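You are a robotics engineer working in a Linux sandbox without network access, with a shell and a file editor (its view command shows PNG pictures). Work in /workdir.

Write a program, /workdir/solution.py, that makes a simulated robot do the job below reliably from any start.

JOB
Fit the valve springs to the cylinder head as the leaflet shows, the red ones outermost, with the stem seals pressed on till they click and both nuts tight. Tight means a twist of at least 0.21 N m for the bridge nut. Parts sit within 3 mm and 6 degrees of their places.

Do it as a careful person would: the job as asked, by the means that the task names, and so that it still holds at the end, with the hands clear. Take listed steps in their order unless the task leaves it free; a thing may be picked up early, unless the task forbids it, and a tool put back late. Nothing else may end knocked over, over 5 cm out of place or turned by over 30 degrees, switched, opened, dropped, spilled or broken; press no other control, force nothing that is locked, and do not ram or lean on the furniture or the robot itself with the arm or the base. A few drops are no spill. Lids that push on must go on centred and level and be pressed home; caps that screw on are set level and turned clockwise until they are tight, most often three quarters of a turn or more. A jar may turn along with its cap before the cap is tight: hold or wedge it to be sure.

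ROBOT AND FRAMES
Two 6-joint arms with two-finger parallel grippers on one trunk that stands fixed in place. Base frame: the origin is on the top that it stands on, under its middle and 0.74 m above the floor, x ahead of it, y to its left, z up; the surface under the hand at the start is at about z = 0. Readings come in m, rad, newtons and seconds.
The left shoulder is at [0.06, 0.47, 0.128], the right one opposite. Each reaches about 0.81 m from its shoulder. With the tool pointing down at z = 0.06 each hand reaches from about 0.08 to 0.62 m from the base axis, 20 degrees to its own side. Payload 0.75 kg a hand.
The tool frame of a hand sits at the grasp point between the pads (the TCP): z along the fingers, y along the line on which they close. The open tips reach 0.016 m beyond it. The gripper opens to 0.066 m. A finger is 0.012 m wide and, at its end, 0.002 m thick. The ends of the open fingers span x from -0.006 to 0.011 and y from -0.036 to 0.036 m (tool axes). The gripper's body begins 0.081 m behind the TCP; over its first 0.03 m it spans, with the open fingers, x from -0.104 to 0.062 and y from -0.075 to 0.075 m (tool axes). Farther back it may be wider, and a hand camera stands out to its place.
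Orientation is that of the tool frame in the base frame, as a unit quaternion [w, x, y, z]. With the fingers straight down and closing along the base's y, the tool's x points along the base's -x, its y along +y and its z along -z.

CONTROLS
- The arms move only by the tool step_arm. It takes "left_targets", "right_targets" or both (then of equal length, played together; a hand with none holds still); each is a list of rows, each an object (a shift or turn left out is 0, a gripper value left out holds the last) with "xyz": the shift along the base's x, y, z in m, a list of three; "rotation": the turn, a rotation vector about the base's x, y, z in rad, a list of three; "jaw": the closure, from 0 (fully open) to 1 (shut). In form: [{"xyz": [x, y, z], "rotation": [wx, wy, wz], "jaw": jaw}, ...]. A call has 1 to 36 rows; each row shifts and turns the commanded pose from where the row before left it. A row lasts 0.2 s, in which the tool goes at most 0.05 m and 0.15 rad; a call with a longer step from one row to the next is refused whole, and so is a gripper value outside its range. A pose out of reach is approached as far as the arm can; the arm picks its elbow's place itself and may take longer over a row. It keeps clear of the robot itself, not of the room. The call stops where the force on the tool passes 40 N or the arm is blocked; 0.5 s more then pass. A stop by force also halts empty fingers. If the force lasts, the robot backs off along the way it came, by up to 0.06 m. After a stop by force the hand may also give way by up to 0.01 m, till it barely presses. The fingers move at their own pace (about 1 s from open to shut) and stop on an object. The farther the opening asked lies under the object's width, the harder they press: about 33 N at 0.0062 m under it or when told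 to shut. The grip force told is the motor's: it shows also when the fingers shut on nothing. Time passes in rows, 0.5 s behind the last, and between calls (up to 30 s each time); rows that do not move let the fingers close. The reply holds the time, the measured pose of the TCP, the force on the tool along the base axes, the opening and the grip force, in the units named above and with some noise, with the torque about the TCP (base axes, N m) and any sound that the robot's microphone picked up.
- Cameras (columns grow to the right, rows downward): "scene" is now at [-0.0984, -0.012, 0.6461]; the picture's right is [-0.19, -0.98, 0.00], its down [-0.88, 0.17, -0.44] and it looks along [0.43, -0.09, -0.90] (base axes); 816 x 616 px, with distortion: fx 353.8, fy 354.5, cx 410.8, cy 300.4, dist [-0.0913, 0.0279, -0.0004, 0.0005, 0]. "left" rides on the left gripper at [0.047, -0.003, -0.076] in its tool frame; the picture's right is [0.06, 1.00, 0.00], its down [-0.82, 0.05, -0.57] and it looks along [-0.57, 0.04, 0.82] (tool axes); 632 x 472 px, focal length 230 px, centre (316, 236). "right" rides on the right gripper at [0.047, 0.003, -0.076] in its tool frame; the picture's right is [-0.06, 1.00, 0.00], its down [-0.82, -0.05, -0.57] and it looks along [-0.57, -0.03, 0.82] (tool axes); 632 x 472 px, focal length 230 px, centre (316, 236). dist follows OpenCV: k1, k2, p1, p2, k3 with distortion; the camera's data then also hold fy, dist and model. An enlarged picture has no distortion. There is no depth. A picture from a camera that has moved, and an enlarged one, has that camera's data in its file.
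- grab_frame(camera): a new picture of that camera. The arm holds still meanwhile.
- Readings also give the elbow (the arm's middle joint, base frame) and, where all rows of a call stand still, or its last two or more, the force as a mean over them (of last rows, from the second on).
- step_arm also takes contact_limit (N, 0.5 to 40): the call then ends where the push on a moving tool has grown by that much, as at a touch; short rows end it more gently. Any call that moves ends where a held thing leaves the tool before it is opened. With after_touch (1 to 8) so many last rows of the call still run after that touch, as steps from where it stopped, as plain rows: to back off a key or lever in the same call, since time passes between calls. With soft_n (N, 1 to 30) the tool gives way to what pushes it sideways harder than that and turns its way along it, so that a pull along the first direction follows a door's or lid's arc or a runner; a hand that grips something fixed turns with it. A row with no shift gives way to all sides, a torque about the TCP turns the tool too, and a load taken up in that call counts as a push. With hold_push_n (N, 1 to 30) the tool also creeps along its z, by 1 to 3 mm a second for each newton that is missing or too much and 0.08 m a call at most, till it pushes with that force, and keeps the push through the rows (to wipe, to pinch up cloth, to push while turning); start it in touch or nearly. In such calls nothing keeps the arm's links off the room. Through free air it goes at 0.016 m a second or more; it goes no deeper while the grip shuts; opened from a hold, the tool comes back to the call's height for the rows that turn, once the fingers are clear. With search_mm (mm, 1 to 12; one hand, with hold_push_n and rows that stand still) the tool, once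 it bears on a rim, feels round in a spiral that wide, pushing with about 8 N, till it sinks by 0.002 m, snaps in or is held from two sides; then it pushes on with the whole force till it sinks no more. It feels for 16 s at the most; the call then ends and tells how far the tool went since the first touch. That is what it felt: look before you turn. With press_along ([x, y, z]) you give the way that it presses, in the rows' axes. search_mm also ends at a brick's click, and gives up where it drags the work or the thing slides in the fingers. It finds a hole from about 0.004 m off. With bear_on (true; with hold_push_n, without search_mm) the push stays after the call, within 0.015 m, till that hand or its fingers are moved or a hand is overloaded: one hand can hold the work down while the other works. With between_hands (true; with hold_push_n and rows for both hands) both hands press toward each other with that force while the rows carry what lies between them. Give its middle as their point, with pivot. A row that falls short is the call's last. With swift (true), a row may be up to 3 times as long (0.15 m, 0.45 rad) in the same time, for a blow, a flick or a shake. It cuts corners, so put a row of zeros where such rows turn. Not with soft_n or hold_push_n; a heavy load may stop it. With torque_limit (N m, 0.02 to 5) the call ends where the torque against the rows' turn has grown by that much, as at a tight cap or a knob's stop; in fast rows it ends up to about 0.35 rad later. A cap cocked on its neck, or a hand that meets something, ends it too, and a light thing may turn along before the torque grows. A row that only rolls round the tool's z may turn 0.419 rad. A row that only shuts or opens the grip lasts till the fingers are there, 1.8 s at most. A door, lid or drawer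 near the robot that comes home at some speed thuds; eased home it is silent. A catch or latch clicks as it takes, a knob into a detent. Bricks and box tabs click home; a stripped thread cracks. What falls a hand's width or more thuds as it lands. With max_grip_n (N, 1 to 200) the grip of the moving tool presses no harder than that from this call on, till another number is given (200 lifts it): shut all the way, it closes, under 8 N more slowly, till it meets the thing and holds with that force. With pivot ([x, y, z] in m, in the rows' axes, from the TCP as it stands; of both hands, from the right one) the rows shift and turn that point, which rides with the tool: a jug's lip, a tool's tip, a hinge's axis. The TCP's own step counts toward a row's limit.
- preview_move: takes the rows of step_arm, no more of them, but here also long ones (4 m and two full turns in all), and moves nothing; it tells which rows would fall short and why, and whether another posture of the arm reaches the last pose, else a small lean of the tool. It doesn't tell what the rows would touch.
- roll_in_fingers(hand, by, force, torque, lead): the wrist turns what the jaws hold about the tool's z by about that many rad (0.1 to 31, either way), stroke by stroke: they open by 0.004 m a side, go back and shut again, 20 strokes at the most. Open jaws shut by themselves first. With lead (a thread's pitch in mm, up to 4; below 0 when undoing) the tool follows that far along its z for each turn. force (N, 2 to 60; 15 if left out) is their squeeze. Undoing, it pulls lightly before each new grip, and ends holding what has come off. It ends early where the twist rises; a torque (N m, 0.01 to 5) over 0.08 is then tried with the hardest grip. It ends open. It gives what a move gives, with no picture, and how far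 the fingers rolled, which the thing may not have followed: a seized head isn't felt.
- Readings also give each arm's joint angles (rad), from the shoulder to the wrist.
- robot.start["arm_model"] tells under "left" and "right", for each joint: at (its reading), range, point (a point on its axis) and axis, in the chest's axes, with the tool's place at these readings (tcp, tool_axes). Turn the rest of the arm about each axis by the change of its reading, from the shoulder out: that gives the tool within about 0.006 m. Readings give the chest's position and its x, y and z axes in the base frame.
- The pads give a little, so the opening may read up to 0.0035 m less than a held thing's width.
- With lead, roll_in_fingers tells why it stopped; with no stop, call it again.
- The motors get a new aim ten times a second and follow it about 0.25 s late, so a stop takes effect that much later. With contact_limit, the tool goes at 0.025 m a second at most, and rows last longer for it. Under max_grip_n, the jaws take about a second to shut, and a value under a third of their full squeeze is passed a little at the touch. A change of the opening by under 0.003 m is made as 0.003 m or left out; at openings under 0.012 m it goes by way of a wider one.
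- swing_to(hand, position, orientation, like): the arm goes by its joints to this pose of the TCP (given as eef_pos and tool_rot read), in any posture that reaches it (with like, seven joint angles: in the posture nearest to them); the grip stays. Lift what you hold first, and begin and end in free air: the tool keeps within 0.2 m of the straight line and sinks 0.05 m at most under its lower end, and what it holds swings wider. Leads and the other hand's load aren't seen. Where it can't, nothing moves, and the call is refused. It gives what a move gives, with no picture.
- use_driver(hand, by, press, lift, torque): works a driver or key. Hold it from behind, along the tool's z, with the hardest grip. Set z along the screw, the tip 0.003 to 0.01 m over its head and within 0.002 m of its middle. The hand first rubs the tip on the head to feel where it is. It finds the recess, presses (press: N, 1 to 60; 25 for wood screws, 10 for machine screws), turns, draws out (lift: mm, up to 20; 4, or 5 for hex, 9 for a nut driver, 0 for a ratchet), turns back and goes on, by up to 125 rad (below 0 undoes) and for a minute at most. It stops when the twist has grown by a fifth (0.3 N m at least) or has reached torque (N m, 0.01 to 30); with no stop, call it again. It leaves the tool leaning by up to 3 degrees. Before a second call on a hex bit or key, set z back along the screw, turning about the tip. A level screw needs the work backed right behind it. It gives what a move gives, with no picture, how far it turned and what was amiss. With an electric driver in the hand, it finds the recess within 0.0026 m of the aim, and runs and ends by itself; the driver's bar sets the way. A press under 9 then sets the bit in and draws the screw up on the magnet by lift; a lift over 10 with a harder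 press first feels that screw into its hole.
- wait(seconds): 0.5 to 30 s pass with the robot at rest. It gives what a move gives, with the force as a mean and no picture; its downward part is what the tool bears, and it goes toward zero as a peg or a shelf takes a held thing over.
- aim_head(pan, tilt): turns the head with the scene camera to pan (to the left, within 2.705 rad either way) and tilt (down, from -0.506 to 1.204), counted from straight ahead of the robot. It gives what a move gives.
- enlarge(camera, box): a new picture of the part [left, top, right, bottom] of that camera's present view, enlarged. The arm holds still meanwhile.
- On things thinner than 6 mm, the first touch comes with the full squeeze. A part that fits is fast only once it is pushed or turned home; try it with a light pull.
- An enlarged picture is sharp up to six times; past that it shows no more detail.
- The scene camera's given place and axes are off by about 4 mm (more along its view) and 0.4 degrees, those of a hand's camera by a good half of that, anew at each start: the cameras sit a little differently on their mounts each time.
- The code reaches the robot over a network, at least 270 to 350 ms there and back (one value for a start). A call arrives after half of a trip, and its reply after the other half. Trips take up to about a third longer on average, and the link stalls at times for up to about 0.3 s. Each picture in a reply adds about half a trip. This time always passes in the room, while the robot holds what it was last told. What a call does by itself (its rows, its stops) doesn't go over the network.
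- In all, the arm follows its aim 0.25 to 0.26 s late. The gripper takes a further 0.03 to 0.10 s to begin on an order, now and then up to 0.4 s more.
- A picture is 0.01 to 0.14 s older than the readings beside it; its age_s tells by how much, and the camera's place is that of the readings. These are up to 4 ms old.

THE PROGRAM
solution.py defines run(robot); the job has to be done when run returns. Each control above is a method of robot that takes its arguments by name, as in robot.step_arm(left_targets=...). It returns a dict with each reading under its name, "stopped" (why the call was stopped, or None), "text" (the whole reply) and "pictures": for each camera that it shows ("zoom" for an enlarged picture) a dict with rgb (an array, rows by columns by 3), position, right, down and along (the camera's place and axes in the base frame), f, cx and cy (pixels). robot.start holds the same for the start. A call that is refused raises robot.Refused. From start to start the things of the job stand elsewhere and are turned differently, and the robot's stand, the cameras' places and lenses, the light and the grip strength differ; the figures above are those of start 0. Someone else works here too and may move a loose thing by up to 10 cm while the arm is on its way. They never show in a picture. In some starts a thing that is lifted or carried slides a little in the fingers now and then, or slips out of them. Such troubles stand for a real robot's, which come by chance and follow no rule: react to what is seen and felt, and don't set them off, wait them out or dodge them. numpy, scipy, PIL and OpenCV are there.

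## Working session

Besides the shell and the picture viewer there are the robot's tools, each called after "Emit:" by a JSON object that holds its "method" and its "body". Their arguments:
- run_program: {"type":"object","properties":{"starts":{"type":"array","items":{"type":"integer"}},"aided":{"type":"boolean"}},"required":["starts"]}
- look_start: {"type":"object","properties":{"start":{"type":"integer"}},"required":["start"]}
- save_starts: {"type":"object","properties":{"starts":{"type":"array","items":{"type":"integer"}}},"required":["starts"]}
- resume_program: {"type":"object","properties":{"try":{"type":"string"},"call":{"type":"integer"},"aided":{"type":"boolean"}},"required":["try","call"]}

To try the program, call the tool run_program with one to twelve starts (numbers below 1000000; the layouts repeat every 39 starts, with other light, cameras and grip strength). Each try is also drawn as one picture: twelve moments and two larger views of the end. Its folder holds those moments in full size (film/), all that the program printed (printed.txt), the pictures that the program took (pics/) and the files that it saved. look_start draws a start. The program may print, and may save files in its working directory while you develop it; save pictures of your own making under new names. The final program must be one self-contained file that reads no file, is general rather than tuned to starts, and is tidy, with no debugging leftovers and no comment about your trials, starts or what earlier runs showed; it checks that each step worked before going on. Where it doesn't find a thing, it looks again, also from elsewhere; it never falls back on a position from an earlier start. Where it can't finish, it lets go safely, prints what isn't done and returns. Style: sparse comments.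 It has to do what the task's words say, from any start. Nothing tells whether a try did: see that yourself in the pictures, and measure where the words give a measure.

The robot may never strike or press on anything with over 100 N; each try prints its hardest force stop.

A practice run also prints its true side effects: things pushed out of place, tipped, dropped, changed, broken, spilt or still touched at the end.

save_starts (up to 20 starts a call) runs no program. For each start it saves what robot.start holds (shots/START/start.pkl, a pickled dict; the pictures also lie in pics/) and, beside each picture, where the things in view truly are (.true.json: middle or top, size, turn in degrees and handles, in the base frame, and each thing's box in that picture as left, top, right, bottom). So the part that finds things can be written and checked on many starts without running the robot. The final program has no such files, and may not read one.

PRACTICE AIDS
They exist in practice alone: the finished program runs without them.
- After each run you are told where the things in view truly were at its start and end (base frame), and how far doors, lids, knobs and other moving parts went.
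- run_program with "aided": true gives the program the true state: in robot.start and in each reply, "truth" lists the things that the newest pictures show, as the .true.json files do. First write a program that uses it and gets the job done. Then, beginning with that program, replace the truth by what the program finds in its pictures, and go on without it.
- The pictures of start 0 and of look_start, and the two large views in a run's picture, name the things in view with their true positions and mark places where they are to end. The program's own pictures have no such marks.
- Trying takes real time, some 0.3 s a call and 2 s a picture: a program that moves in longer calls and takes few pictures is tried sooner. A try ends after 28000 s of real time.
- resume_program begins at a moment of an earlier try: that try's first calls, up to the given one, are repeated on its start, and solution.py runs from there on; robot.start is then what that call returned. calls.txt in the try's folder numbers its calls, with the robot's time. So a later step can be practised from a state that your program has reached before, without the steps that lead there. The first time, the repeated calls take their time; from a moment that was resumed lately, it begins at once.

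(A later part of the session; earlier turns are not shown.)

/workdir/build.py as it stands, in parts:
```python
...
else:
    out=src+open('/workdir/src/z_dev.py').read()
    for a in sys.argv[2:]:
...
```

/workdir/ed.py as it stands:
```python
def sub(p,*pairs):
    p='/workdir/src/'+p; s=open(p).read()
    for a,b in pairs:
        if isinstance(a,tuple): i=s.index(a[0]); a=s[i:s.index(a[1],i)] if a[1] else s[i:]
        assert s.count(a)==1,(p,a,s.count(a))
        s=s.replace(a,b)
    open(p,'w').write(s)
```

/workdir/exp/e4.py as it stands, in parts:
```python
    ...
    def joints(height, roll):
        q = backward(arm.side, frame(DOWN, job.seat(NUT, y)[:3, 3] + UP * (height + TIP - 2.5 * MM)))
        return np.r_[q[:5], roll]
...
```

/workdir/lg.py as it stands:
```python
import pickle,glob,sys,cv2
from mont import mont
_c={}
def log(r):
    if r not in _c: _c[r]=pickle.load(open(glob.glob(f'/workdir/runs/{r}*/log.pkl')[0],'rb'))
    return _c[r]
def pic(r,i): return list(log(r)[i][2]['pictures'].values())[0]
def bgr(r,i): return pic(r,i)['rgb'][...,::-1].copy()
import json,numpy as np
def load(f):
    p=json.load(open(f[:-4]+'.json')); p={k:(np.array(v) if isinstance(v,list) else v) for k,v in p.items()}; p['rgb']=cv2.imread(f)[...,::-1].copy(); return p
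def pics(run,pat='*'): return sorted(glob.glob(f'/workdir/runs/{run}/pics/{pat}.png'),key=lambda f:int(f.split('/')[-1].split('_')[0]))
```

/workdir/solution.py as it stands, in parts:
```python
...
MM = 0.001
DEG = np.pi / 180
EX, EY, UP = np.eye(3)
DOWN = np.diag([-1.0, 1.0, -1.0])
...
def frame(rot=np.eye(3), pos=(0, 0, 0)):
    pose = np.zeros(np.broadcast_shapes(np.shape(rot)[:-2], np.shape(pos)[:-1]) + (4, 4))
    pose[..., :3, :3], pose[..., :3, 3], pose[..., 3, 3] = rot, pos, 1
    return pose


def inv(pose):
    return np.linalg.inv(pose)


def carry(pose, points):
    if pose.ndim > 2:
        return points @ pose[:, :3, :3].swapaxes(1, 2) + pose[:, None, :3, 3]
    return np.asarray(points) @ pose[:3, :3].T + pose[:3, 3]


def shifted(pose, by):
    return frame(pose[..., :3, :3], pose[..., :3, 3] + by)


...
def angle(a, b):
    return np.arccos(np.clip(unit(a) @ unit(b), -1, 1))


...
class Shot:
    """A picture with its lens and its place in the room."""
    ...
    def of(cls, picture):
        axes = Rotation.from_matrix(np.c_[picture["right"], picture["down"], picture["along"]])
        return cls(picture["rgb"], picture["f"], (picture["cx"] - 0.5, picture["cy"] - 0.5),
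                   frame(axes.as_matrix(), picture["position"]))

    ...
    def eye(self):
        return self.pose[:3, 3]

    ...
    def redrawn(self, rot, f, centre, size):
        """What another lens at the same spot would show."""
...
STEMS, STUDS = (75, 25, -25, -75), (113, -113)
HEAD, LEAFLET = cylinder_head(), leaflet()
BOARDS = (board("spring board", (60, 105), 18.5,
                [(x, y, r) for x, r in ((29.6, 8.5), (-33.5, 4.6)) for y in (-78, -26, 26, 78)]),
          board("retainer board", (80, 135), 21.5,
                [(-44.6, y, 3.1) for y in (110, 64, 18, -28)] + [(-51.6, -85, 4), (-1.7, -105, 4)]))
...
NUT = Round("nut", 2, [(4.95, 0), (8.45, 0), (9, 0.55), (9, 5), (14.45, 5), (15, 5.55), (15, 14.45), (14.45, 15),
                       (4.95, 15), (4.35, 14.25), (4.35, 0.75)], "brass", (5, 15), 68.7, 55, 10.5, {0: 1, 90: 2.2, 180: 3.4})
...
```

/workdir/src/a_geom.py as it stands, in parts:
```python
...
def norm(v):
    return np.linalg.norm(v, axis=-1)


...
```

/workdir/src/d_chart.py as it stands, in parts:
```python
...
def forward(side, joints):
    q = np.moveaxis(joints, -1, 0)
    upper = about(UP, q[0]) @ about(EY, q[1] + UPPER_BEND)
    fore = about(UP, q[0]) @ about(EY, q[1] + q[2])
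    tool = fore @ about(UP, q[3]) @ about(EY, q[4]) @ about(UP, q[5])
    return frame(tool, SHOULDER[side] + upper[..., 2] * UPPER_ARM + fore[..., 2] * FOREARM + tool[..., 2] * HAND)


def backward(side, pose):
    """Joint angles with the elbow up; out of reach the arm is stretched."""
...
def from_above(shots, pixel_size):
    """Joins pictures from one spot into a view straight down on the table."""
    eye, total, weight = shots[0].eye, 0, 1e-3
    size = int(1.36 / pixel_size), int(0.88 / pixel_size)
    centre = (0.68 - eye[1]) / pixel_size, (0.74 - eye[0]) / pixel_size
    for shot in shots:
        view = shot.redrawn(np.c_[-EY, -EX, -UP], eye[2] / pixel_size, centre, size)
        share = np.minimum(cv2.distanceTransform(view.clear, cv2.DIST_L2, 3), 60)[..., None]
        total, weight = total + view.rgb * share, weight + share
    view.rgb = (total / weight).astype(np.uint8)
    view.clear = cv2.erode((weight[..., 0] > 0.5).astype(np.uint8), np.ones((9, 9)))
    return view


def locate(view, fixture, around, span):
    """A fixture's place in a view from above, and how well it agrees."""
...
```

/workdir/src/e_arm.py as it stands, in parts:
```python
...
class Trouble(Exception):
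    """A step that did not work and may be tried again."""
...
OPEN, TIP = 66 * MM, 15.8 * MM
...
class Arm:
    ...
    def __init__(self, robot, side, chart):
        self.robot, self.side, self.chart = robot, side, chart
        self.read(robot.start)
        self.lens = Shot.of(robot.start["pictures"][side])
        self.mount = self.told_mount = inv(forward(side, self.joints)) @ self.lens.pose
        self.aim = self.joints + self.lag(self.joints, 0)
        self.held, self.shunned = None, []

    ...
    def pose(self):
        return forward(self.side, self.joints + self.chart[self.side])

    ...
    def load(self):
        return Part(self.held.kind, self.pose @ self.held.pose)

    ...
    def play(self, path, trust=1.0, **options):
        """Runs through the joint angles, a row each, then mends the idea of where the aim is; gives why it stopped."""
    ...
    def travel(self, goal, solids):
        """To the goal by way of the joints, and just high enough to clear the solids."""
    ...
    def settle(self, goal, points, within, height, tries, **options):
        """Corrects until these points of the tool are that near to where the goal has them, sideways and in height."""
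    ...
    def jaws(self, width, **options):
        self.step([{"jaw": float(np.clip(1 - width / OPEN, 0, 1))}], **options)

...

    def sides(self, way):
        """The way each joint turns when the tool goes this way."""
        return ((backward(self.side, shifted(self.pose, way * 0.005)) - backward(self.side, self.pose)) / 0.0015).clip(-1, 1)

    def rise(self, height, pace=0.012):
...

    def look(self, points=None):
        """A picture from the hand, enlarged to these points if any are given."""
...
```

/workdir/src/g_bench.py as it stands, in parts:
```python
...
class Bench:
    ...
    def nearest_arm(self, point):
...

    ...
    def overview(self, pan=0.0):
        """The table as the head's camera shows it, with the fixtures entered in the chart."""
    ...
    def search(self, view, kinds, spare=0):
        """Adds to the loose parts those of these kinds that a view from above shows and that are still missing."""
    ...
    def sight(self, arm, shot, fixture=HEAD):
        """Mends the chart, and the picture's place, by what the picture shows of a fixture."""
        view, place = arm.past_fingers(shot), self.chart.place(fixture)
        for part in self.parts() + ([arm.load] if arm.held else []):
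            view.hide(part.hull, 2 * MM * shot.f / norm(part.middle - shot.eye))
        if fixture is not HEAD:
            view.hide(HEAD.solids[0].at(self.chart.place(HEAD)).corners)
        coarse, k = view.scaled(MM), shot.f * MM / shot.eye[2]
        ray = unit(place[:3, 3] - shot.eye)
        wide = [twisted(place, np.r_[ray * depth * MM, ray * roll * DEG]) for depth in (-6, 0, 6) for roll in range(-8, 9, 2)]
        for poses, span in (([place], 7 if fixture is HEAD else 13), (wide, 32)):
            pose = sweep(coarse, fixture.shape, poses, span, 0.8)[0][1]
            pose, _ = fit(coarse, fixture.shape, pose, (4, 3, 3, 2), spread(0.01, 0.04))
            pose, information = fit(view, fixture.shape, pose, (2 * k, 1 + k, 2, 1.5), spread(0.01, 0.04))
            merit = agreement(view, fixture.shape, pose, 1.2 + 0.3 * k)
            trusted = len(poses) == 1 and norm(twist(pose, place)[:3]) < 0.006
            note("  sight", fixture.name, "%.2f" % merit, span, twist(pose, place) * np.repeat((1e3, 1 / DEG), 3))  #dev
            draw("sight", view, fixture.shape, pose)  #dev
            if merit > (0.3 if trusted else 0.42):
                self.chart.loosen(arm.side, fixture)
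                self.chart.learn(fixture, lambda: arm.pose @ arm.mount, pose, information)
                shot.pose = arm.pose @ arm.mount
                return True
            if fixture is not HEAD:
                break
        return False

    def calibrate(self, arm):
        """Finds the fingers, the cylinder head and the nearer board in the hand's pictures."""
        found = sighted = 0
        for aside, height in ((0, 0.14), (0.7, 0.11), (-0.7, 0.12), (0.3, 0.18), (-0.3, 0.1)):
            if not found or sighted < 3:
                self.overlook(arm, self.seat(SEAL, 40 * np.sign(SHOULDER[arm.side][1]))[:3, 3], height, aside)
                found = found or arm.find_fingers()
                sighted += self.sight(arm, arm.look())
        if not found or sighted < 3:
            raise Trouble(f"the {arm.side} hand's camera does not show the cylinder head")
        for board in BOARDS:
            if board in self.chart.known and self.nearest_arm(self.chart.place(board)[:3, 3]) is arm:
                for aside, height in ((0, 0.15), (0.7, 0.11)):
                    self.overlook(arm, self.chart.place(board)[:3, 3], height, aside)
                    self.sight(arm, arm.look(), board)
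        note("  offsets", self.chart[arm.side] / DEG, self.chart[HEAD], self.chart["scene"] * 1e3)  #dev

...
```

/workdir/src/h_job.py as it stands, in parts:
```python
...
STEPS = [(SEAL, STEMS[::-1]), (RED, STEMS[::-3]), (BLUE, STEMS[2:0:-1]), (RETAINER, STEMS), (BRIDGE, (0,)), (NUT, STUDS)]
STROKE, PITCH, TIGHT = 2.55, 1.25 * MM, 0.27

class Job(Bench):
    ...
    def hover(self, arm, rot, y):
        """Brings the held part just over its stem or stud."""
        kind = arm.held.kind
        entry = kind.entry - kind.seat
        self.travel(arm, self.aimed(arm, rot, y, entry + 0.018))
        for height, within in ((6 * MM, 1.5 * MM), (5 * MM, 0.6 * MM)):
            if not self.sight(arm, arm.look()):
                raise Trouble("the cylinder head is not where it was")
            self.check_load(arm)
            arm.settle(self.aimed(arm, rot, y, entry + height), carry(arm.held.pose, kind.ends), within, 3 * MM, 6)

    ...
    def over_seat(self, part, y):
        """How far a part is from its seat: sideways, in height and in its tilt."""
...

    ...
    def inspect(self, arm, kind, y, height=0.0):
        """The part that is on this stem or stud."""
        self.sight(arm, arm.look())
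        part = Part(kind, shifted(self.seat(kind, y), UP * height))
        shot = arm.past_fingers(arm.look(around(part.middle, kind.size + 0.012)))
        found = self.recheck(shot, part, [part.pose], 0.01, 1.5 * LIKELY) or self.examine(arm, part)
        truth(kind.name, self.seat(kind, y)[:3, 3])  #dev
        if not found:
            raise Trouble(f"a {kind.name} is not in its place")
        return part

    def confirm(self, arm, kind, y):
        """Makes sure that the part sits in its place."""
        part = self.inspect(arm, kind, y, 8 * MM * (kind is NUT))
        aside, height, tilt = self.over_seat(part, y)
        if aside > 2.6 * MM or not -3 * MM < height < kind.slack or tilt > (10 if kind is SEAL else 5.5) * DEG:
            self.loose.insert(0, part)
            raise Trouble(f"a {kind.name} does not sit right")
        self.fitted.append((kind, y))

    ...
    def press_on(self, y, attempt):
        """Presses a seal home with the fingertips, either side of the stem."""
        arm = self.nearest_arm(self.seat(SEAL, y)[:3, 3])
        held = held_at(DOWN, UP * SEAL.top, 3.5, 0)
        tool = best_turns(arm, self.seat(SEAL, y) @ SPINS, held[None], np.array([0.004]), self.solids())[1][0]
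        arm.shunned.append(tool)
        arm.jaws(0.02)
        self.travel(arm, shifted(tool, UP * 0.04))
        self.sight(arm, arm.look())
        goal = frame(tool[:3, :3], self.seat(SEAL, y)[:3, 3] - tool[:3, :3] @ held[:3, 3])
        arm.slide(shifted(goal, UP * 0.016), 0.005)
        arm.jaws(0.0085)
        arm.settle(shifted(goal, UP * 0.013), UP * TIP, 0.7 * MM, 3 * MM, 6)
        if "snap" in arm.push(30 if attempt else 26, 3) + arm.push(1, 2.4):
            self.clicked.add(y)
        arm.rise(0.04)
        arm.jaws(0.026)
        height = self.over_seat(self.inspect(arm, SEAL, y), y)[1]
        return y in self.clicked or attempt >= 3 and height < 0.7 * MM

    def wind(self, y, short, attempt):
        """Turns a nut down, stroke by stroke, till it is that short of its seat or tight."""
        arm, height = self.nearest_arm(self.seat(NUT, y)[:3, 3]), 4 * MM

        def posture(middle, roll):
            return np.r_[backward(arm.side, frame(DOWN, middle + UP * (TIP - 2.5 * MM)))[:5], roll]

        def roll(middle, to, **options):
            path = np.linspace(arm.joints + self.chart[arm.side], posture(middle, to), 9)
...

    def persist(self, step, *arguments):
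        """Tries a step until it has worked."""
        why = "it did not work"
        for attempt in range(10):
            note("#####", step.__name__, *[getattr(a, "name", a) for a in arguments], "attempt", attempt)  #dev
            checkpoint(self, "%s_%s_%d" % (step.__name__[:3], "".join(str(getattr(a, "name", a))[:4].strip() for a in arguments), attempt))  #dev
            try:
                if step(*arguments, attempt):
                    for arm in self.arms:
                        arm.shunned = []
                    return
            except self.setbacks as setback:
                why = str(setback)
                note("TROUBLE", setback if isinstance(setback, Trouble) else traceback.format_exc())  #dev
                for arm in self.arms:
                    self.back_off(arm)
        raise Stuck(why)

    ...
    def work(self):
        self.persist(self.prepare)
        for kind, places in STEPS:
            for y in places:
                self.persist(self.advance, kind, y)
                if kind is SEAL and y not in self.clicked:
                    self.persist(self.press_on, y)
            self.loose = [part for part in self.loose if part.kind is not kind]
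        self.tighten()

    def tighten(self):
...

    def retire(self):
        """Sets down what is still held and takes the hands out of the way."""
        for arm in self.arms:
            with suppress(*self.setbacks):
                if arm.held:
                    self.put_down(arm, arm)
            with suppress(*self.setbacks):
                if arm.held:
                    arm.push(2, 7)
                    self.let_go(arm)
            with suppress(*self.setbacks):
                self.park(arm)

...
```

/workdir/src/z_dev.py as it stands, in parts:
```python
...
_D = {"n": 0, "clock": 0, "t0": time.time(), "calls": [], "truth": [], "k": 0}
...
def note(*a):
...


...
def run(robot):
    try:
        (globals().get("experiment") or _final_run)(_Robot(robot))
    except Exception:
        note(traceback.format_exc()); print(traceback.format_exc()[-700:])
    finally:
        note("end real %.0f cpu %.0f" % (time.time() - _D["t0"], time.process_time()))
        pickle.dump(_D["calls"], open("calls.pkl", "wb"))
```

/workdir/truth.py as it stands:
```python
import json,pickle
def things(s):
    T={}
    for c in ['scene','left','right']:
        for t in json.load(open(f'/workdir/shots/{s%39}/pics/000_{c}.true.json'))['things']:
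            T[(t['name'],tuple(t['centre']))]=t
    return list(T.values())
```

```bash
cd /workdir && cat > tmp/q.py <<'E'
import re,glob,numpy as np
for f in sorted(glob.glob('/workdir/runs/01[3-9]*/log.txt')+glob.glob('/workdir/runs/02*/log.txt')):
    t=[];cal=0
    for l in open(f):
        if 'offsets' in l: cal+=1
        m=re.search(r'sight head (\S+) (\d+) \[(.*)\]',l)
        if m and (cal>=2 or '02' in f[14:17]):
            v=np.array(m[3].split(),float); t.append((float(m[1]),np.hypot(v[3],v[4]),np.linalg.norm(v[:3])))
    if t:
        t=np.array(t); t=t[t[:,0]>0.3]; print(f[14:26],len(t),np.percentile(t[:,1],[50,90,97,100]).round(1),np.percentile(t[:,2],[50,90,97,100]).round(1),np.percentile(t[:,0],[3,10,50]).round(2))
E
./py tmp/q.py; cat tmp/surv.py | head -50
```

```text
020_start5/l 32 [3.4 5.7 6.6 6.7] [2.6 4.3 4.5 5.6] [0.56 0.57 0.62]
021_start5/l 32 [0.7 6.4 6.7 6.8] [1.4 4.5 5.9 6.1] [0.55 0.56 0.72]
from dv import *
from truth import things
def prep(s,run='011'):
    ch=Chart(); v=from_above([Shot.of(load(f)) for f in pics(f'{run}_start{s}','*zoom')],0.5*MM); told=v.pose
    cam=lambda:twisted(told,ch['scene']); o=''
    for fx,around in ((HEAD,(0.28,0)),(BOARDS[0],(0.3,0.29)),(BOARDS[1],(0.3,-0.32)),(LEAFLET,(0.48,0))):
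        a,p=locate(v,fx,around,0.16); ch.enter(fx,p)
        if fx is not LEAFLET:
            f=v.scaled(0.7*MM); p,info=fit(f,fx.shape,p,(3,2,1.5,1.5),spread(0.01,0.008)); ch.learn(fx,cam,p,info); v.pose=cam()
        o+=' %s %.2f'%(fx.name[:4],a)
    return ch,v,o
if __name__=='__main__':
  ims=[]
  for s in map(int,sys.argv[1:]):
    t=time.time(); ch,v,o=prep(s); print('\n',s,end=' '); solids=ch.solids()
    c=v.scaled(1.2*MM); v0=v.copy(); v.hide(standing((62,125,7),z=-10).at(ch.place(HEAD)).corners)
    for so in ROBOT+[x.at(ch.place(f)) for f in (HEAD,LEAFLET) for x in f.solids]: c.hide(so.corners)
    T=things(s); al=[]
    for kind in (BRIDGE,RED,BLUE,SEAL,NUT,RETAINER):
        t=time.time(); ps=lying_about(v,c,kind,solids,kind.count); o=''; al+=ps
        for p in ps:
            tt=min((x for x in T if all(w in x['name'] for w in kind.name.split())),key=lambda x:norm(x['centre']-p.middle))
            tilt=angle(p.pose[:3,2],UP)/DEG; d=abs(tilt-tt['tilt']); d=min(d,abs(180-tilt-tt['tilt'])) if kind.either_way else d
            if d>12 or norm(tt['centre']-p.middle)>0.012: ims.append(show(v0.facing(p.middle,kind.size/100,kind.size+0.02),[(kind.detail,p.pose)],2,dot=14))
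            if d>12 or norm(tt['centre']-p.middle)>0.012 or p.merit<0.0: o+=' (%.2f %2.0fmm %+.0fz %d%s)'%(p.merit,norm((tt['centre']-p.middle)[:2])*1e3,(p.middle-tt['centre'])[2]*1e3,tt['tilt'],'' if d<12 else '!%d'%tilt)
        print(kind.name[:4],'%.1fs'%(time.time()-t),' '.join('%.2f'%p.merit for p in ps),o,end=' | ')
  if ims: mont(ims,'tmp/m.png',5,380)
```

```bash
cd /workdir && grep -h "sight" runs/016_start5/log.txt | head -3; cat > tmp/q.py <<'E'
import re,glob,numpy as np
for f in sorted(glob.glob('/workdir/runs/01[3-9]*/log.txt')):
    t=[]
    for l in open(f):
        m=re.search(r'sight (?:head )?([-\d.]+) .*\[(.*)\]',l)
        if m:
            v=np.array(m[2].split(),float); t.append((float(m[1]),np.hypot(v[3],v[4]),np.linalg.norm(v[:3])))
    if len(t)>10:
        t=np.array(t[6:]); t=t[t[:,0]>0.3]; print(f[14:26],len(t),np.percentile(t[:,1],[50,90,97,100]).round(1),np.percentile(t[:,2],[50,90,97,100]).round(1),np.percentile(t[:,0],[3,10,50]).round(2))
E
./py tmp/q.py; cat replay.py | head -30; cat dv.py | head -40
```

```text
  16    22   sight head 0.12 0.03 [-4.37  1.16 -7.47  1.98 -0.49  0.37]
  16    22   sight head 0.64 0.14 [-10.52  16.24   8.05   3.5    0.86   1.09]
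  18    26   sight head 0.58 0.03 [ 1.89  0.09 -0.37  0.25 -0.05  0.05]
014_start1/l 8 [0.2 0.4 0.7 0.8] [0.4 1.7 2.8 3.3] [0.63 0.67 0.71]
014_start6/l 9 [0.1 0.3 0.3 0.3] [0.5 1.1 1.3 1.3] [0.61 0.65 0.68]
016_start1/l 34 [0.2 0.2 0.3 0.5] [0.3 0.7 1.3 1.4] [0.51 0.59 0.66]
016_start5/l 98 [0.1 0.4 0.5 1.3] [0.5 1.8 2.9 7.5] [0.48 0.58 0.67]
016_start8/l 39 [0.1 0.3 0.3 0.5] [0.4 0.7 1.2 1.3] [0.57 0.59 0.69]
019_start1/l 10 [0.1 0.2 0.2 0.2] [0.2 0.4 0.5 0.5] [0.61 0.62 0.64]
# replay.py RUNGLOB [all] : re-runs the kept rechecks and compares with the truth
from dv import *
def nearest(truth,kind,p):
    c=[x for x in truth if all(w in x['name'] for w in kind.name.split())]
    return min(c,key=lambda x:norm(x['centre']-p)) if c else None
def one(f):
    shot,truth,part,poses,span,solids=kept(f); b=Bench.__new__(Bench); b.solids=lambda but=None:solids
    old=part.pose; t=time.time(); got=[]
    globals()['note']=lambda *a:None
    import dv; dv.note=lambda *a:None; dv.draw=lambda tag,sh,shape,pose,c:got.append((sh,pose))
    b.recheck(shot,part,poses,span,-1); dt=time.time()-t
    tt=nearest(truth,part.kind,part.middle); tilt=angle(part.pose[:3,2],UP)/DEG
    if tt is None: return f,part,None,0,dt,got[-1],shot.f,None
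    d=abs(tilt-tt['tilt']); d=min(d,abs(180-tilt-tt['tilt'])) if part.kind.either_way else d
    return f,part,(part.middle-tt['centre'])*1e3,d,dt,got[-1],shot.f,tt['tilt']
if __name__=='__main__':
    import multiprocessing as mp
    fs=sorted(glob.glob('runs/%s*/keep/*recheck.pkl'%sys.argv[1])); mode=sys.argv[2] if len(sys.argv)>2 else 'zoom'
    for r in set(f.split('/keep/')[0] for f in fs): index(r)
    fs=[f for f in fs if mode=='all' or (unp(f)[1]>260)==(mode=='zoom')]
    def job(f):
        f,part,e,d,dt,(sh,pose),ff,tt=one(f); bad=e is None or d>4 or abs(e[2])>2.5 or norm(e)>16
        im=show(sh.facing(pose[:3,3],part.kind.size/110,part.kind.size*1.4),[(part.kind.detail,pose)],1.3,dot=12,gamma=0.75) if bad or part.merit<SURE else None
        return f,repr(part),part.kind.name,part.merit,e,d,dt,ff,tt,bad,im
    with mp.Pool(2) as P: R=P.map(job,fs,4)
    ims=[]; by={}
    for f,s,name,merit,e,d,dt,ff,tt,bad,im in R:
        if im is not None:
            print(len(ims),f[5:-12].replace('_start','/').replace('/keep',''),s,'true t',tt,'err',None if e is None else e.round(1),'f%.0f'%ff,'BAD' if bad else ''); cv2.putText(im,str(len(ims)),(4,16),0,0.6,(0,255,255),2); ims.append(im)
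        if not bad: by.setdefault(name,[]).append((merit,*e,d,dt))
# development helpers around the sources
import sys,glob,time; sys.path.insert(0,'/workdir')
from lg import *
for _f in sorted(glob.glob('/workdir/src/[a-y]_*.py')): exec(compile(open(_f).read(),_f,'exec'))
def note(*a): print(*a)
def draw(*a): pass
np.set_printoptions(precision=3,suppress=True,linewidth=170)
def qm(q): return Rotation.from_quat([q[1],q[2],q[3],q[0]]).as_matrix()
def toolpose(r,h): return frame(qm(r[h+'_tool_rot']),r[h+'_eef_pos'])
def show(shot,items,k=1,crop=None,gamma=1,im=None,dot=10):
    im=cv2.resize((255*(shot.rgb[...,::-1]/255.)**gamma).astype('u1'),None,fx=k,fy=k,interpolation=cv2.INTER_CUBIC); al=[]
    for j,(shape,pose) in enumerate(items):
        _,px,_=drawn(shot,shape,pose); ok=shot.sample(shot.clear,px)[0]>0; al.append(px)
        for u,o in zip((px+0.5)*k-0.5,ok):
            if abs(u).max()<5000: cv2.circle(im,tuple((u*16).round().astype(int).tolist()),dot,[(255,0,255),(0,255,255),(255,255,0)][j%3] if o else (128,128,128),-1,cv2.LINE_AA,4)
    if crop:
        px=np.vstack(al)*k; c=(px.max(0)+px.min(0))/2; h=max(np.ptp(px,axis=0)/[4/3,1])/2*crop
        im=cv2.getRectSubPix(im,(int(h*8/3),int(2*h)),tuple(map(float,c)))
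    return im
def bundle(make,g,free,obs,reaches,sig=None,prior=spread(0.02,0.3)):
    """obs: list of [shots-with-args, pose]; make(g,arg)->shape.  Parameters by numeric slopes at the matched points."""
    g0=dict(g); P0=[o[1] for o in obs]
    for reach in reaches:
        nf=len(free); N=nf+6*len(obs); H=np.zeros((N,N)); b=np.zeros(N); med=[]; cache={}
        def mk(k,arg):
            if (k,arg) not in cache: cache[k,arg]=make(g if k is None else {**g,k:g[k]+0.02},arg)
            return cache[k,arg]
        for i,(shots,pose) in enumerate(obs):
            for shot,arg in shots:
                pts,px,n=drawn(shot,mk(None,arg),pose); off,pl,_=trace(shot,px,n,reach); J=np.zeros((len(px),N))
                for j,k in enumerate(free):
                    p2,_,_=drawn(shot,mk(k,arg),pose); d=p2[np.argmin(norm(pts[:,None]-p2[None]),1)]-pts if len(p2)!=len(pts) else p2-pts
                    d[norm(d)>0.08*MM]=0; J[:,j]=((shot.pixels(pts+d)-px)*n).sum(1)/0.02
                for j in range(6):
                    J[:,nf+6*i+j]=((shot.pixels(carry(twisted(pose,np.eye(6)[j]*1e-5)@inv(pose),pts))-px)*n).sum(1)/1e-5
                s=max(0.4,reach/4); w=pl/(1+(off/s)**2)/s**2; H+=J.T@(J*w[:,None]); b+=J.T@(w*off); med+=list(abs(off[pl>0]))
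            sl=slice(nf+6*i,nf+6*i+6); H[sl,sl]+=prior; b[sl]+=prior@twist(P0[i],pose)
        for j,k in enumerate(free):
            s=(sig or {}).get(k,1.0); H[j,j]+=1/s**2; b[j]+=(g0[k]-g[k])/s**2
        x=np.linalg.solve(H,b); g={**g,**{k:g[k]+x[j] for j,k in enumerate(free)}}
```

```bash
cd /workdir && cat > tmp/ed1.py <<'E'
from ed import sub
sub('h_job.py',
('STROKE, PITCH, TIGHT = 2.55, 1.25 * MM, 0.27', 'STROKE, PITCH = 2.55, 1.25 * MM\nSEATED, TIGHT, FIRM = 0.1, 0.22, 0.28'),
('''            if not self.sight(arm, arm.look()):
                raise Trouble("the cylinder head is not where it was")''','''            if not self.sight(arm, arm.look()):
                self.overview()
                raise Trouble("the cylinder head is not where it was")'''),
('''        """The part that is on this stem or stud."""
        self.sight(arm, arm.look())
''','''        """The part that is on this stem or stud."""
'''),
('''        part = self.inspect(arm, kind, y, 8 * MM * (kind is NUT))''','''        self.sight(arm, arm.look())
        part = self.inspect(arm, kind, y, 8 * MM * (kind is NUT))'''),
('''        arm.jaws(0.026)
''','''        arm.jaws(0.026)
        self.sight(arm, arm.look())
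'''),
(('    def wind(self','    def persist'),
'''    def over_nut(self, y, roll):
        seat = self.seat(NUT, y)[:3, 3]
        arm = self.nearest_arm(seat)
        arm.jaws(0.044)
        self.travel(arm, arm.upright(seat + UP * 0.05, roll))
        return arm

    def stroke(self, arm, nut, start, end, torque):
        """Turns a nut with one grip, between these angles of the wrist; tells whether the twist grew to the torque."""
        tool, short = arm.upright(nut.middle + UP * (TIP - 2.5 * MM), start), abs(end - start) < 1
        arm.settle(shifted(tool, -tool[:3, 0] * (3 if short else 1) * MM), UP * TIP, 0.8 * MM, 1.5 * MM, 5)
        arm.jaws(0)
        if arm.width < 2 * NUT.radius - 4 * MM:
            raise Trouble("the fingers missed a nut")
        stopped = arm.roll(end, (end - start) * PITCH / 4, 0.04 if short else 0.142, torque_limit=torque)
        note("  stroke", torque, stopped, "q6 %.2f" % arm.joints[5], _D["last"][arm.side + "_torque"], _D["last"].get("heard"), "nut in tool", carry(inv(arm.pose), nut.middle) * 1e3)  #dev
        arm.jaws(0.044)
        if stopped and "torque" not in stopped:
            raise Trouble(f"the {arm.side} arm was stopped: {stopped}")
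        return bool(stopped)

    def run_down(self, y, attempt):
        """Turns a nut down till it bears on the bridge."""
        arm, height = self.over_nut(y, -STROKE), 4 * MM
        for _ in range(14):
            nut = self.inspect(arm, NUT, y, height)
            height = self.over_seat(nut, y)[1]
            if self.stroke(arm, nut, -STROKE, STROKE, SEATED if height < 4 * MM else TIGHT):
                if height < 4 * MM:
                    arm.rise(0.035, 0.008)
                    return True
                self.stroke(arm, nut, arm.joints[5], -STROKE, FIRM)
            arm.roll(-STROKE, -MM, 0.142)
        raise Trouble("a nut does not go down its stud")

    def tighten(self, y, attempt):
        """Tightens a nut in strokes too short for the fingers to roll off it."""
        arm = self.over_nut(y, 0)
        self.sight(arm, arm.look())
        for torque in [FIRM] * 6 + [TIGHT] * 3:
            nut = self.inspect(arm, NUT, y)
            if self.over_seat(nut, y)[1] < 2 * MM and self.stroke(arm, nut, 0, 0.35, torque):
                self.tight.add(y)
                break
            arm.roll(0, -MM, 0.1)
        arm.rise(0.035, 0.008)
        return y in self.tight

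'''),
(('        self.tighten()\n','    def retire'),'''        for step, y in [(self.run_down, y) for y in STUDS] + [(self.tighten, y) for y in STUDS[::-1]]:
            self.persist(step, y)

'''))
sub('e_arm.py',
('self.held, self.shunned = None, []','self.held, self.shunned, self.calibrated = None, [], False'),
('''    def sides(self, way):''','''    def upright(self, point, roll):
        """The tool's pose straight down at a point, with the wrist at this angle."""
        return forward(self.side, np.r_[backward(self.side, frame(DOWN, point))[:5], roll])

    def roll(self, to, sink, pace, **options):
        """Turns the wrist to an angle while the tool sinks; gives why it stopped."""
        start, end = self.joints + self.chart[self.side], backward(self.side, shifted(self.pose, -UP * sink))
        return self.play(np.linspace(start, np.r_[end[:5], to], int(abs(to - start[5]) / pace) + 2)[1:], **options)

    def sides(self, way):'''))
sub('g_bench.py',
('''            if merit > (0.3 if trusted else 0.42):''','''            level = not arm.calibrated or angle(pose[:3, 2], UP) < 3 * DEG
            if level and merit > (0.3 if trusted else 0.42):'''),
('''        for board in BOARDS:
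            if board in''','''        arm.calibrated = True
        for board in BOARDS:
            if board in'''))
sub('d_chart.py',
(('    eye, total, weight = shots','    view.clear = cv2.erode'),'''    eye, size = shots[0].eye, (int(1.36 / pixel_size), int(0.88 / pixel_size))
    centre = (0.68 - eye[1]) / pixel_size, (0.74 - eye[0]) / pixel_size
    rgb, weight = np.zeros(size[::-1] + (3,), np.uint8), np.zeros(size[::-1], np.float32)
    for shot in shots:
        view = shot.redrawn(np.c_[-EY, -EX, -UP], eye[2] / pixel_size, centre, size)
        share = np.minimum(cv2.distanceTransform(view.clear, cv2.DIST_L2, 3), 60)
        rgb, weight = cv2.blendLinear(rgb, view.rgb, weight, share), weight + share
    view.rgb = rgb
'''),
('(weight[..., 0] > 0.5)','(weight > 0.5)'))
sub('z_dev.py',('note("end real %.0f cpu %.0f" % (time.time() - _D["t0"], time.process_time()))','note("end real %.0f cpu %.0f" % (time.time() - _D["t0"], time.process_time()), "rss", __import__("resource").getrusage(0).ru_maxrss // 1024)'))
E
./py tmp/ed1.py && cat > tmp/q.py <<'E'
from dv import *
import resource
sh=[Shot.of(load(f)) for f in pics('016_start5','*zoom')[:8]]
t=time.time(); v=from_above(sh,0.5*MM); print(time.time()-t, resource.getrusage(0).ru_maxrss//1024)
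a,p=locate(v,HEAD,(0.28,0),0.16); print(a,p[:3,3],resource.getrusage(0).ru_maxrss//1024)
cv2.imwrite('tmp/m.png',cv2.resize(v.rgb[...,::-1],None,fx=0.4,fy=0.4,interpolation=cv2.INTER_AREA))
E
./py tmp/q.py; ./py build.py dev; ./py -m pyflakes solution.py 2>/dev/null | head
```

```text
0.6984422206878662 233
0.6629319448014205 [ 0.273 -0.052  0.072] 269
1986 lines
```

Emit:
{"method": "run_program", "body": {"starts": [1,2,4,6,8,10,13,31], "aided": true}}

```text
start 1: the program ran to its end; ended at 4667 s after 1865 calls; force stops 2, the hardest at 46 N; side effects: none; picture: runs/022_start1/film.png
truly, at the start (base frame, m): red valve spring middle [0.426, 0.19, 0.013], turned -90.0 degrees; spring retainer middle [0.478, -0.315, 0.005], turned 137.0 degrees; blue valve spring middle [0.356, 0.183, 0.034], turned -107.0 degrees; spring retainer middle [0.368, -0.219, 0.008], turned -65.0 degrees; blue valve spring middle [0.289, 0.195, 0.034], turned 177.0 degrees; spring retainer middle [0.29, -0.316, 0.019], turned 171.0 degrees; red valve spring middle [0.344, 0.134, 0.034], turned 1.0 degrees; spring retainer middle [0.302, -0.472, 0.019], turned -23.0 degrees; spring bridge middle [0.424, -0.335, 0.019], turned -90.0 degrees; stem seal middle [0.405, 0.145, 0.007], turned -50.0 degrees; stem seal middle [0.33, 0.268, 0.021], turned 100.0 degrees; stem seal middle [0.268, 0.311, 0.007], turned 12.0 degrees; stem seal middle [0.307, 0.101, 0.007], turned -104.0 degrees; bridge nut middle [0.253, -0.504, 0.008], turned -17.0 degrees; bridge nut middle [0.363, -0.441, 0.022], turned 130.0 degrees; twin head middle [0.325, -0.05, 0.071], turned -90.0 degrees
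truly, at the end (base frame, m): red valve spring middle [0.325, 0.024, 0.092], turned 47.0 degrees; spring retainer middle [0.325, -0.126, 0.112], turned -178.0 degrees; blue valve spring middle [0.325, -0.075, 0.092], turned -107.0 degrees; blue valve spring middle [0.325, -0.024, 0.092], turned 162.0 degrees; spring retainer middle [0.325, -0.075, 0.112], turned -160.0 degrees; red valve spring middle [0.325, -0.125, 0.092], turned -50.0 degrees; spring bridge middle [0.325, -0.049, 0.126], turned -90.0 degrees; stem seal middle [0.325, 0.025, 0.085], turned -115.0 degrees; stem seal middle [0.325, -0.025, 0.085], turned 78.0 degrees; stem seal middle [0.325, -0.125, 0.085], turned -65.0 degrees; stem seal middle [0.325, -0.075, 0.085], turned 16.0 degrees; bridge nut middle [0.325, -0.162, 0.145], turned -178.0 degrees; bridge nut middle [0.325, 0.063, 0.133], turned -61.0 degrees; retainer board middle [0.365, -0.365, 0.011], turned -90.0 degrees; spring board middle [0.335, 0.236, 0.01], turned -91.0 degrees
Stopped: a nut does not go down its stud.
Not done: 2 x nut not tight.

start 2: the program ran to its end; ended at 1852 s after 1056 calls; force stops 0; side effects: none; picture: runs/022_start2/film.png
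truly, at the start (base frame, m): red valve spring middle [0.427, 0.182, 0.013], turned -97.0 degrees; spring retainer middle [0.357, -0.329, 0.019], turned -130.0 degrees; blue valve spring middle [0.265, 0.2, 0.02], turned -66.0 degrees; spring retainer middle [0.273, -0.29, 0.008], turned 62.0 degrees; blue valve spring middle [0.287, 0.372, 0.013], turned 174.0 degrees; spring retainer middle [0.372, -0.391, 0.019], turned -163.0 degrees; red valve spring middle [0.296, 0.107, 0.019], turned -126.0 degrees; spring retainer middle [0.301, -0.36, 0.019], turned -159.0 degrees; spring bridge middle [0.451, -0.493, 0.015], turned -98.0 degrees; stem seal middle [0.337, 0.275, 0.021], turned 45.0 degrees; stem seal middle [0.335, 0.179, 0.021], turned -153.0 degrees; stem seal middle [0.348, 0.312, 0.021], turned 147.0 degrees; stem seal middle [0.376, 0.126, 0.007], turned 9.0 degrees; bridge nut middle [0.483, -0.296, 0.008], turned -83.0 degrees; bridge nut middle [0.274, -0.46, 0.014], turned -116.0 degrees; twin head middle [0.325, -0.05, 0.071], turned -90.0 degrees
truly, at the end (base frame, m): red valve spring middle [0.325, 0.026, 0.092], turned 155.0 degrees; spring retainer middle [0.325, -0.026, 0.112], turned -101.0 degrees; blue valve spring middle [0.325, -0.074, 0.092], turned -33.0 degrees; spring retainer middle [0.326, -0.124, 0.112], turned 95.0 degrees; blue valve spring middle [0.325, -0.026, 0.092], turned -1.0 degrees; spring retainer middle [0.325, 0.025, 0.112], turned -119.0 degrees; red valve spring middle [0.325, -0.125, 0.092], turned 71.0 degrees; spring retainer middle [0.325, -0.075, 0.112], turned -116.0 degrees; spring bridge middle [0.325, -0.05, 0.124], turned -90.0 degrees; stem seal middle [0.325, -0.075, 0.085], turned -1.0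 degrees; stem seal middle [0.325, -0.125, 0.085], turned -136.0 degrees; stem seal middle [0.325, 0.025, 0.085], turned 90.0 degrees; stem seal middle [0.325, -0.025, 0.085], turned 44.0 degrees; bridge nut middle [0.325, -0.163, 0.139], turned -168.0 degrees; bridge nut middle [0.325, 0.063, 0.134], turned -164.0 degrees; retainer board middle [0.363, -0.365, 0.011], turned -90.0 degrees
Stopped: it did not work.
Not done: 2 x nut not tight.

start 4: the program ran to its end; ended at 1748 s after 828 calls; force stops 0; side effects: none; picture: runs/022_start4/film.png
truly, at the start (base frame, m): red valve spring middle [0.381, 0.367, 0.034], turned -87.0 degrees; spring retainer middle [0.469, -0.178, 0.005], turned -6.0 degrees; blue valve spring middle [0.357, 0.205, 0.019], turned 126.0 degrees; spring retainer middle [0.29, -0.364, 0.019], turned -91.0 degrees; blue valve spring middle [0.354, 0.294, 0.034], turned 27.0 degrees; spring retainer middle [0.328, -0.41, 0.008], turned 144.0 degrees; red valve spring middle [0.406, 0.215, 0.013], turned 173.0 degrees; spring retainer middle [0.453, -0.13, 0.011], turned -97.0 degrees; spring bridge middle [0.479, -0.354, 0.016], turned -4.0 degrees; stem seal middle [0.27, 0.342, 0.007], turned -13.0 degrees; stem seal middle [0.28, 0.452, 0.007], turned 42.0 degrees; stem seal middle [0.314, 0.271, 0.021], turned -56.0 degrees; stem seal middle [0.398, 0.412, 0.021], turned -155.0 degrees; bridge nut middle [0.249, -0.385, 0.008], turned 2.0 degrees; bridge nut middle [0.366, -0.274, 0.022], turned -109.0 degrees; retainer board middle [0.365, -0.265, 0.011], turned -90.0 degrees
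truly, at the end (base frame, m): red valve spring middle [0.325, -0.025, 0.092], turned -130.0 degrees; spring retainer middle [0.326, 0.076, 0.112], turned 25.0 degrees; blue valve spring middle [0.325, 0.026, 0.092], turned -165.0 degrees; spring retainer middle [0.325, 0.125, 0.113], turned -120.0 degrees; blue valve spring middle [0.325, 0.075, 0.092], turned -1.0 degrees; spring retainer middle [0.325, -0.025, 0.112], turned -70.0 degrees; red valve spring middle [0.325, 0.125, 0.092], turned 106.0 degrees; spring retainer middle [0.325, 0.026, 0.112], turned 15.0 degrees; spring bridge middle [0.325, 0.05, 0.128], turned 90.0 degrees; stem seal middle [0.325, -0.025, 0.085], turned 172.0 degrees; stem seal middle [0.325, 0.075, 0.085], turned 11.0 degrees; stem seal middle [0.325, 0.125, 0.085], turned -69.0 degrees; bridge nut middle [0.325, 0.163, 0.133], turned 96.0 degrees; bridge nut middle [0.301, -0.051, 0.08], turned -114.0 degrees; spring board middle [0.353, 0.339, 0.01], turned -87.0 degrees; retainer board middle [0.365, -0.265, 0.011], turned -90.0 degrees
Stopped: a nut is not in its place.
Not done: 2 x nut not tight.

start 6: the program ran to its end; ended at 1614 s after 915 calls; force stops 0; side effects: none; picture: runs/022_start6/film.png
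truly, at the start (base frame, m): red valve spring middle [0.346, 0.12, 0.02], turned 9.0 degrees; spring retainer middle [0.325, -0.34, 0.019], turned 176.0 degrees; blue valve spring middle [0.185, 0.142, 0.013], turned 104.0 degrees; spring retainer middle [0.278, -0.267, 0.019], turned 121.0 degrees; blue valve spring middle [0.313, 0.185, 0.034], turned -11.0 degrees; spring retainer middle [0.265, -0.508, 0.009], turned -134.0 degrees; red valve spring middle [0.191, 0.276, 0.013], turned 93.0 degrees; spring retainer middle [0.23, -0.362, 0.005], turned -47.0 degrees; spring bridge middle [0.415, -0.372, 0.017], turned 84.0 degrees; stem seal middle [0.354, 0.357, 0.007], turned 53.0 degrees; stem seal middle [0.257, 0.201, 0.021], turned 135.0 degrees; stem seal middle [0.359, 0.29, 0.007], turned 114.0 degrees; stem seal middle [0.34, 0.241, 0.021], turned 162.0 degrees; bridge nut middle [0.332, -0.288, 0.022], turned 153.0 degrees; bridge nut middle [0.203, -0.452, 0.008], turned -178.0 degrees; retainer board middle [0.326, -0.358, 0.011], turned -87.0 degrees
truly, at the end (base frame, m): red valve spring middle [0.276, -0.125, 0.092], turned 27.0 degrees; spring retainer middle [0.275, -0.024, 0.112], turned -153.0 degrees; blue valve spring middle [0.274, -0.025, 0.092], turned -123.0 degrees; spring retainer middle [0.276, 0.024, 0.112], turned 120.0 degrees; blue valve spring middle [0.275, -0.074, 0.092], turned -31.0 degrees; spring retainer middle [0.276, -0.124, 0.112], turned 22.0 degrees; red valve spring middle [0.275, 0.025, 0.092], turned -75.0 degrees; spring retainer middle [0.276, -0.074, 0.112], turned 13.0 degrees; spring bridge middle [0.274, -0.049, 0.123], turned 90.0 degrees; bridge nut middle [0.275, 0.063, 0.133], turned -25.0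 degrees; bridge nut middle [0.275, -0.163, 0.138], turned 164.0 degrees; retainer board middle [0.326, -0.358, 0.011], turned -87.0 degrees; spring board middle [0.29, 0.24, 0.01], turned -90.0 degrees
Stopped: it did not work.
Not done: 2 x nut not tight.

start 8: the program ran to its end; ended at 1211 s after 704 calls; force stops 10, the hardest at 56 N; side effects: none; picture: runs/022_start8/film.png
truly, at the start (base frame, m): red valve spring middle [0.314, 0.162, 0.02], turned 61.0 degrees; spring retainer middle [0.17, -0.308, 0.005], turned -173.0 degrees; blue valve spring middle [0.188, 0.301, 0.034], turned -127.0 degrees; spring retainer middle [0.17, -0.364, 0.005], turned -73.0 degrees; blue valve spring middle [0.178, 0.114, 0.013], turned -21.0 degrees; spring retainer middle [0.243, -0.4, 0.019], turned 17.0 degrees; red valve spring middle [0.27, 0.162, 0.034], turned -90.0 degrees; spring retainer middle [0.377, -0.295, 0.005], turned 174.0 degrees; spring bridge middle [0.32, -0.365, 0.019], turned -90.0 degrees; stem seal middle [0.253, 0.28, 0.021], turned -108.0 degrees; stem seal middle [0.309, 0.355, 0.007], turned -48.0 degrees; stem seal middle [0.228, 0.209, 0.021], turned 93.0 degrees; stem seal middle [0.166, 0.214, 0.007], turned 57.0 degrees; bridge nut middle [0.226, -0.485, 0.022], turned 154.0 degrees; bridge nut middle [0.369, -0.45, 0.008], turned -1.0 degrees; valve spring leaflet middle [0.523, -0.06, 0.133], turned -89.0 degrees
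truly, at the end (base frame, m): red valve spring middle [0.226, 0.025, 0.092], turned 39.0 degrees; spring retainer middle [0.225, 0.025, 0.112], turned -93.0 degrees; blue valve spring middle [0.225, -0.025, 0.092], turned -138.0 degrees; spring retainer middle [0.224, -0.026, 0.112], turned -32.0 degrees; blue valve spring middle [0.225, -0.074, 0.092], turned 167.0 degrees; spring retainer middle [0.225, -0.074, 0.112], turned 66.0 degrees; red valve spring middle [0.226, -0.125, 0.092], turned -139.0 degrees; spring retainer middle [0.226, -0.124, 0.112], turned -170.0 degrees; spring bridge middle [0.32, -0.365, 0.019], turned -90.0 degrees; stem seal middle [0.225, -0.025, 0.085], turned -134.0 degrees; stem seal middle [0.225, -0.125, 0.085], turned -150.0 degrees; stem seal middle [0.225, -0.075, 0.085], turned 80.0 degrees; stem seal middle [0.225, 0.025, 0.085], turned -15.0 degrees; bridge nut middle [0.226, -0.485, 0.022], turned 154.0 degrees; bridge nut middle [0.369, -0.45, 0.008], turned -1.0 degrees; retainer board middle [0.265, -0.365, 0.011], turned -90.0 degrees
Stopped: the right arm was stopped: stopped in row 12 (right hand): the force on the tool passed its limit at 52 N (the readings are from after the stop); the commanded pose is now the measured one.
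Not done: 1 x bridge not fitted, 2 x nut not fitted, 2 x nut not tight.

start 10: the program ran to its end; ended at 1574 s after 913 calls; force stops 13, the hardest at 62 N; side effects: none; picture: runs/022_start10/film.png
truly, at the start (base frame, m): red valve spring middle [0.315, 0.456, 0.02], turned 50.0 degrees; spring retainer middle [0.26, -0.267, 0.019], turned -35.0 degrees; blue valve spring middle [0.314, 0.241, 0.02], turned 169.0 degrees; spring retainer middle [0.371, -0.159, 0.005], turned 73.0 degrees; blue valve spring middle [0.336, 0.351, 0.013], turned -90.0 degrees; spring retainer middle [0.376, -0.312, 0.005], turned 142.0 degrees; red valve spring middle [0.234, 0.204, 0.019], turned -159.0 degrees; spring retainer middle [0.374, -0.362, 0.005], turned -164.0 degrees; spring bridge middle [0.315, -0.281, 0.019], turned -90.0 degrees; stem seal middle [0.224, 0.467, 0.007], turned 35.0 degrees; stem seal middle [0.265, 0.287, 0.021], turned 57.0 degrees; stem seal middle [0.262, 0.403, 0.021], turned 36.0 degrees; stem seal middle [0.171, 0.24, 0.007], turned 4.0 degrees; bridge nut middle [0.166, -0.361, 0.015], turned 87.0 degrees; bridge nut middle [0.142, -0.264, 0.008], turned -117.0 degrees; retainer board middle [0.26, -0.281, 0.011], turned -90.0 degrees
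truly, at the end (base frame, m): red valve spring middle [0.225, -0.025, 0.092], turned -16.0 degrees; spring retainer middle [0.225, 0.126, 0.112], turned -49.0 degrees; blue valve spring middle [0.225, 0.075, 0.092], turned 155.0 degrees; spring retainer middle [0.225, 0.075, 0.112], turned 101.0 degrees; blue valve spring middle [0.225, 0.025, 0.092], turned -82.0 degrees; spring retainer middle [0.225, 0.025, 0.112], turned -172.0 degrees; red valve spring middle [0.225, 0.125, 0.092], turned -146.0 degrees; spring retainer middle [0.225, -0.025, 0.112], turned -106.0 degrees; spring bridge middle [0.315, -0.281, 0.019], turned -90.0 degrees; stem seal middle [0.225, 0.075, 0.085], turned 136.0 degrees; stem seal middle [0.225, 0.025, 0.085], turned 30.0 degrees; stem seal middle [0.225, 0.125, 0.085], turned -18.0 degrees; bridge nut middle [0.166, -0.361, 0.015], turned 87.0 degrees; bridge nut middle [0.142, -0.264, 0.008], turned -117.0 degrees; spring board middle [0.24, 0.34, 0.01], turned -90.0 degrees; retainer board middle [0.26, -0.281, 0.011], turned -90.0 degrees
Stopped: the right arm was stopped: stopped in row 11 (right hand): the force on the tool passed its limit at 62 N (the readings are from after the stop); the commanded pose is now the measured one.
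Not done: 1 x bridge not fitted, 2 x nut not fitted, 2 x nut not tight.

start 13: the program ran to its end; ended at 1578 s after 831 calls; force stops 0; side effects: none; picture: runs/022_start13/film.png
truly, at the start (base frame, m): red valve spring middle [0.379, 0.28, 0.034], turned -22.0 degrees; spring retainer middle [0.351, -0.22, 0.008], turned 6.0 degrees; blue valve spring middle [0.246, 0.321, 0.013], turned -91.0 degrees; spring retainer middle [0.349, -0.348, 0.019], turned 28.0 degrees; blue valve spring middle [0.371, 0.199, 0.034], turned -90.0 degrees; spring retainer middle [0.268, -0.51, 0.005], turned 4.0 degrees; red valve spring middle [0.327, 0.155, 0.034], turned 8.0 degrees; spring retainer middle [0.451, -0.258, 0.012], turned 109.0 degrees; spring bridge middle [0.476, -0.422, 0.015], turned 64.0 degrees; stem seal middle [0.328, 0.338, 0.007], turned 118.0 degrees; stem seal middle [0.334, 0.271, 0.021], turned -71.0 degrees; stem seal middle [0.412, 0.159, 0.007], turned 84.0 degrees; stem seal middle [0.288, 0.124, 0.021], turned 139.0 degrees; bridge nut middle [0.276, -0.306, 0.014], turned -116.0 degrees; bridge nut middle [0.32, -0.498, 0.022], turned -143.0 degrees; twin head middle [0.325, -0.05, 0.071], turned -90.0 degrees
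truly, at the end (base frame, m): red valve spring middle [0.325, 0.025, 0.092], turned -46.0 degrees; spring retainer middle [0.324, 0.025, 0.112], turned -50.0 degrees; blue valve spring middle [0.325, -0.025, 0.092], turned -104.0 degrees; spring retainer middle [0.325, -0.075, 0.112], turned 58.0 degrees; blue valve spring middle [0.325, -0.075, 0.092], turned -125.0 degrees; spring retainer middle [0.324, -0.026, 0.112], turned 65.0 degrees; red valve spring middle [0.325, -0.125, 0.092], turned -47.0 degrees; spring retainer middle [0.325, -0.125, 0.112], turned -147.0 degrees; spring bridge middle [0.476, -0.422, 0.015], turned 64.0 degrees; stem seal middle [0.325, -0.125, 0.085], turned 154.0 degrees; stem seal middle [0.325, -0.075, 0.085], turned -133.0 degrees; bridge nut middle [0.276, -0.306, 0.014], turned -116.0 degrees; bridge nut middle [0.32, -0.498, 0.022], turned -143.0 degrees; retainer board middle [0.365, -0.365, 0.011], turned -90.0 degrees; spring board middle [0.341, 0.225, 0.01], turned -90.0 degrees
Stopped: no bridge is to be found.
Not done: 1 x bridge not fitted, 2 x nut not fitted, 2 x nut not tight.

start 31: the program ran to its end; ended at 1023 s after 580 calls; force stops 0; side effects: none; picture: runs/022_start31/film.png
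truly, at the start (base frame, m): red valve spring middle [0.37, 0.266, 0.034], turned -90.0 degrees; spring retainer middle [0.324, -0.221, 0.008], turned -32.0 degrees; blue valve spring middle [0.37, 0.318, 0.034], turned -90.0 degrees; spring retainer middle [0.25, -0.46, 0.005], turned -107.0 degrees; blue valve spring middle [0.415, 0.163, 0.02], turned 31.0 degrees; spring retainer middle [0.473, -0.324, 0.005], turned -107.0 degrees; red valve spring middle [0.37, 0.162, 0.034], turned -90.0 degrees; spring retainer middle [0.395, -0.31, 0.019], turned 129.0 degrees; spring bridge middle [0.43, -0.493, 0.019], turned -63.0 degrees; stem seal middle [0.332, 0.289, 0.021], turned -51.0 degrees; stem seal middle [0.284, 0.278, 0.021], turned 110.0 degrees; stem seal middle [0.267, 0.327, 0.007], turned -2.0 degrees; stem seal middle [0.318, 0.196, 0.021], turned -30.0 degrees; bridge nut middle [0.3, -0.467, 0.022], turned 5.0 degrees; bridge nut middle [0.27, -0.393, 0.01], turned 24.0 degrees; twin head middle [0.325, -0.05, 0.071], turned -90.0 degrees
truly, at the end (base frame, m): red valve spring middle [0.326, 0.025, 0.092], turned -127.0 degrees; spring retainer middle [0.324, -0.221, 0.008], turned -32.0 degrees; blue valve spring middle [0.326, -0.075, 0.092], turned -107.0 degrees; spring retainer middle [0.326, 0.025, 0.112], turned -122.0 degrees; blue valve spring middle [0.325, -0.025, 0.092], turned -1.0 degrees; spring retainer middle [0.149, -0.14, 0.005], turned -30.0 degrees; red valve spring middle [0.326, -0.125, 0.092], turned -76.0 degrees; spring retainer middle [0.326, -0.025, 0.112], turned 155.0 degrees; spring bridge middle [0.43, -0.493, 0.019], turned -63.0 degrees; stem seal middle [0.325, -0.025, 0.085], turned -78.0 degrees;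 stem seal middle [0.325, -0.075, 0.085], turned 123.0 degrees; stem seal middle [0.325, -0.125, 0.085], turned -95.0 degrees; stem seal middle [0.325, 0.025, 0.085], turned -45.0 degrees; bridge nut middle [0.3, -0.467, 0.022], turned 5.0 degrees; bridge nut middle [0.27, -0.393, 0.01], turned 24.0 degrees; retainer board middle [0.365, -0.365, 0.011], turned -90.0 degrees
Stopped: it did not work.
Not done: 2 x retainer not fitted, 1 x bridge not fitted, 2 x nut not fitted, 2 x nut not tight.
```

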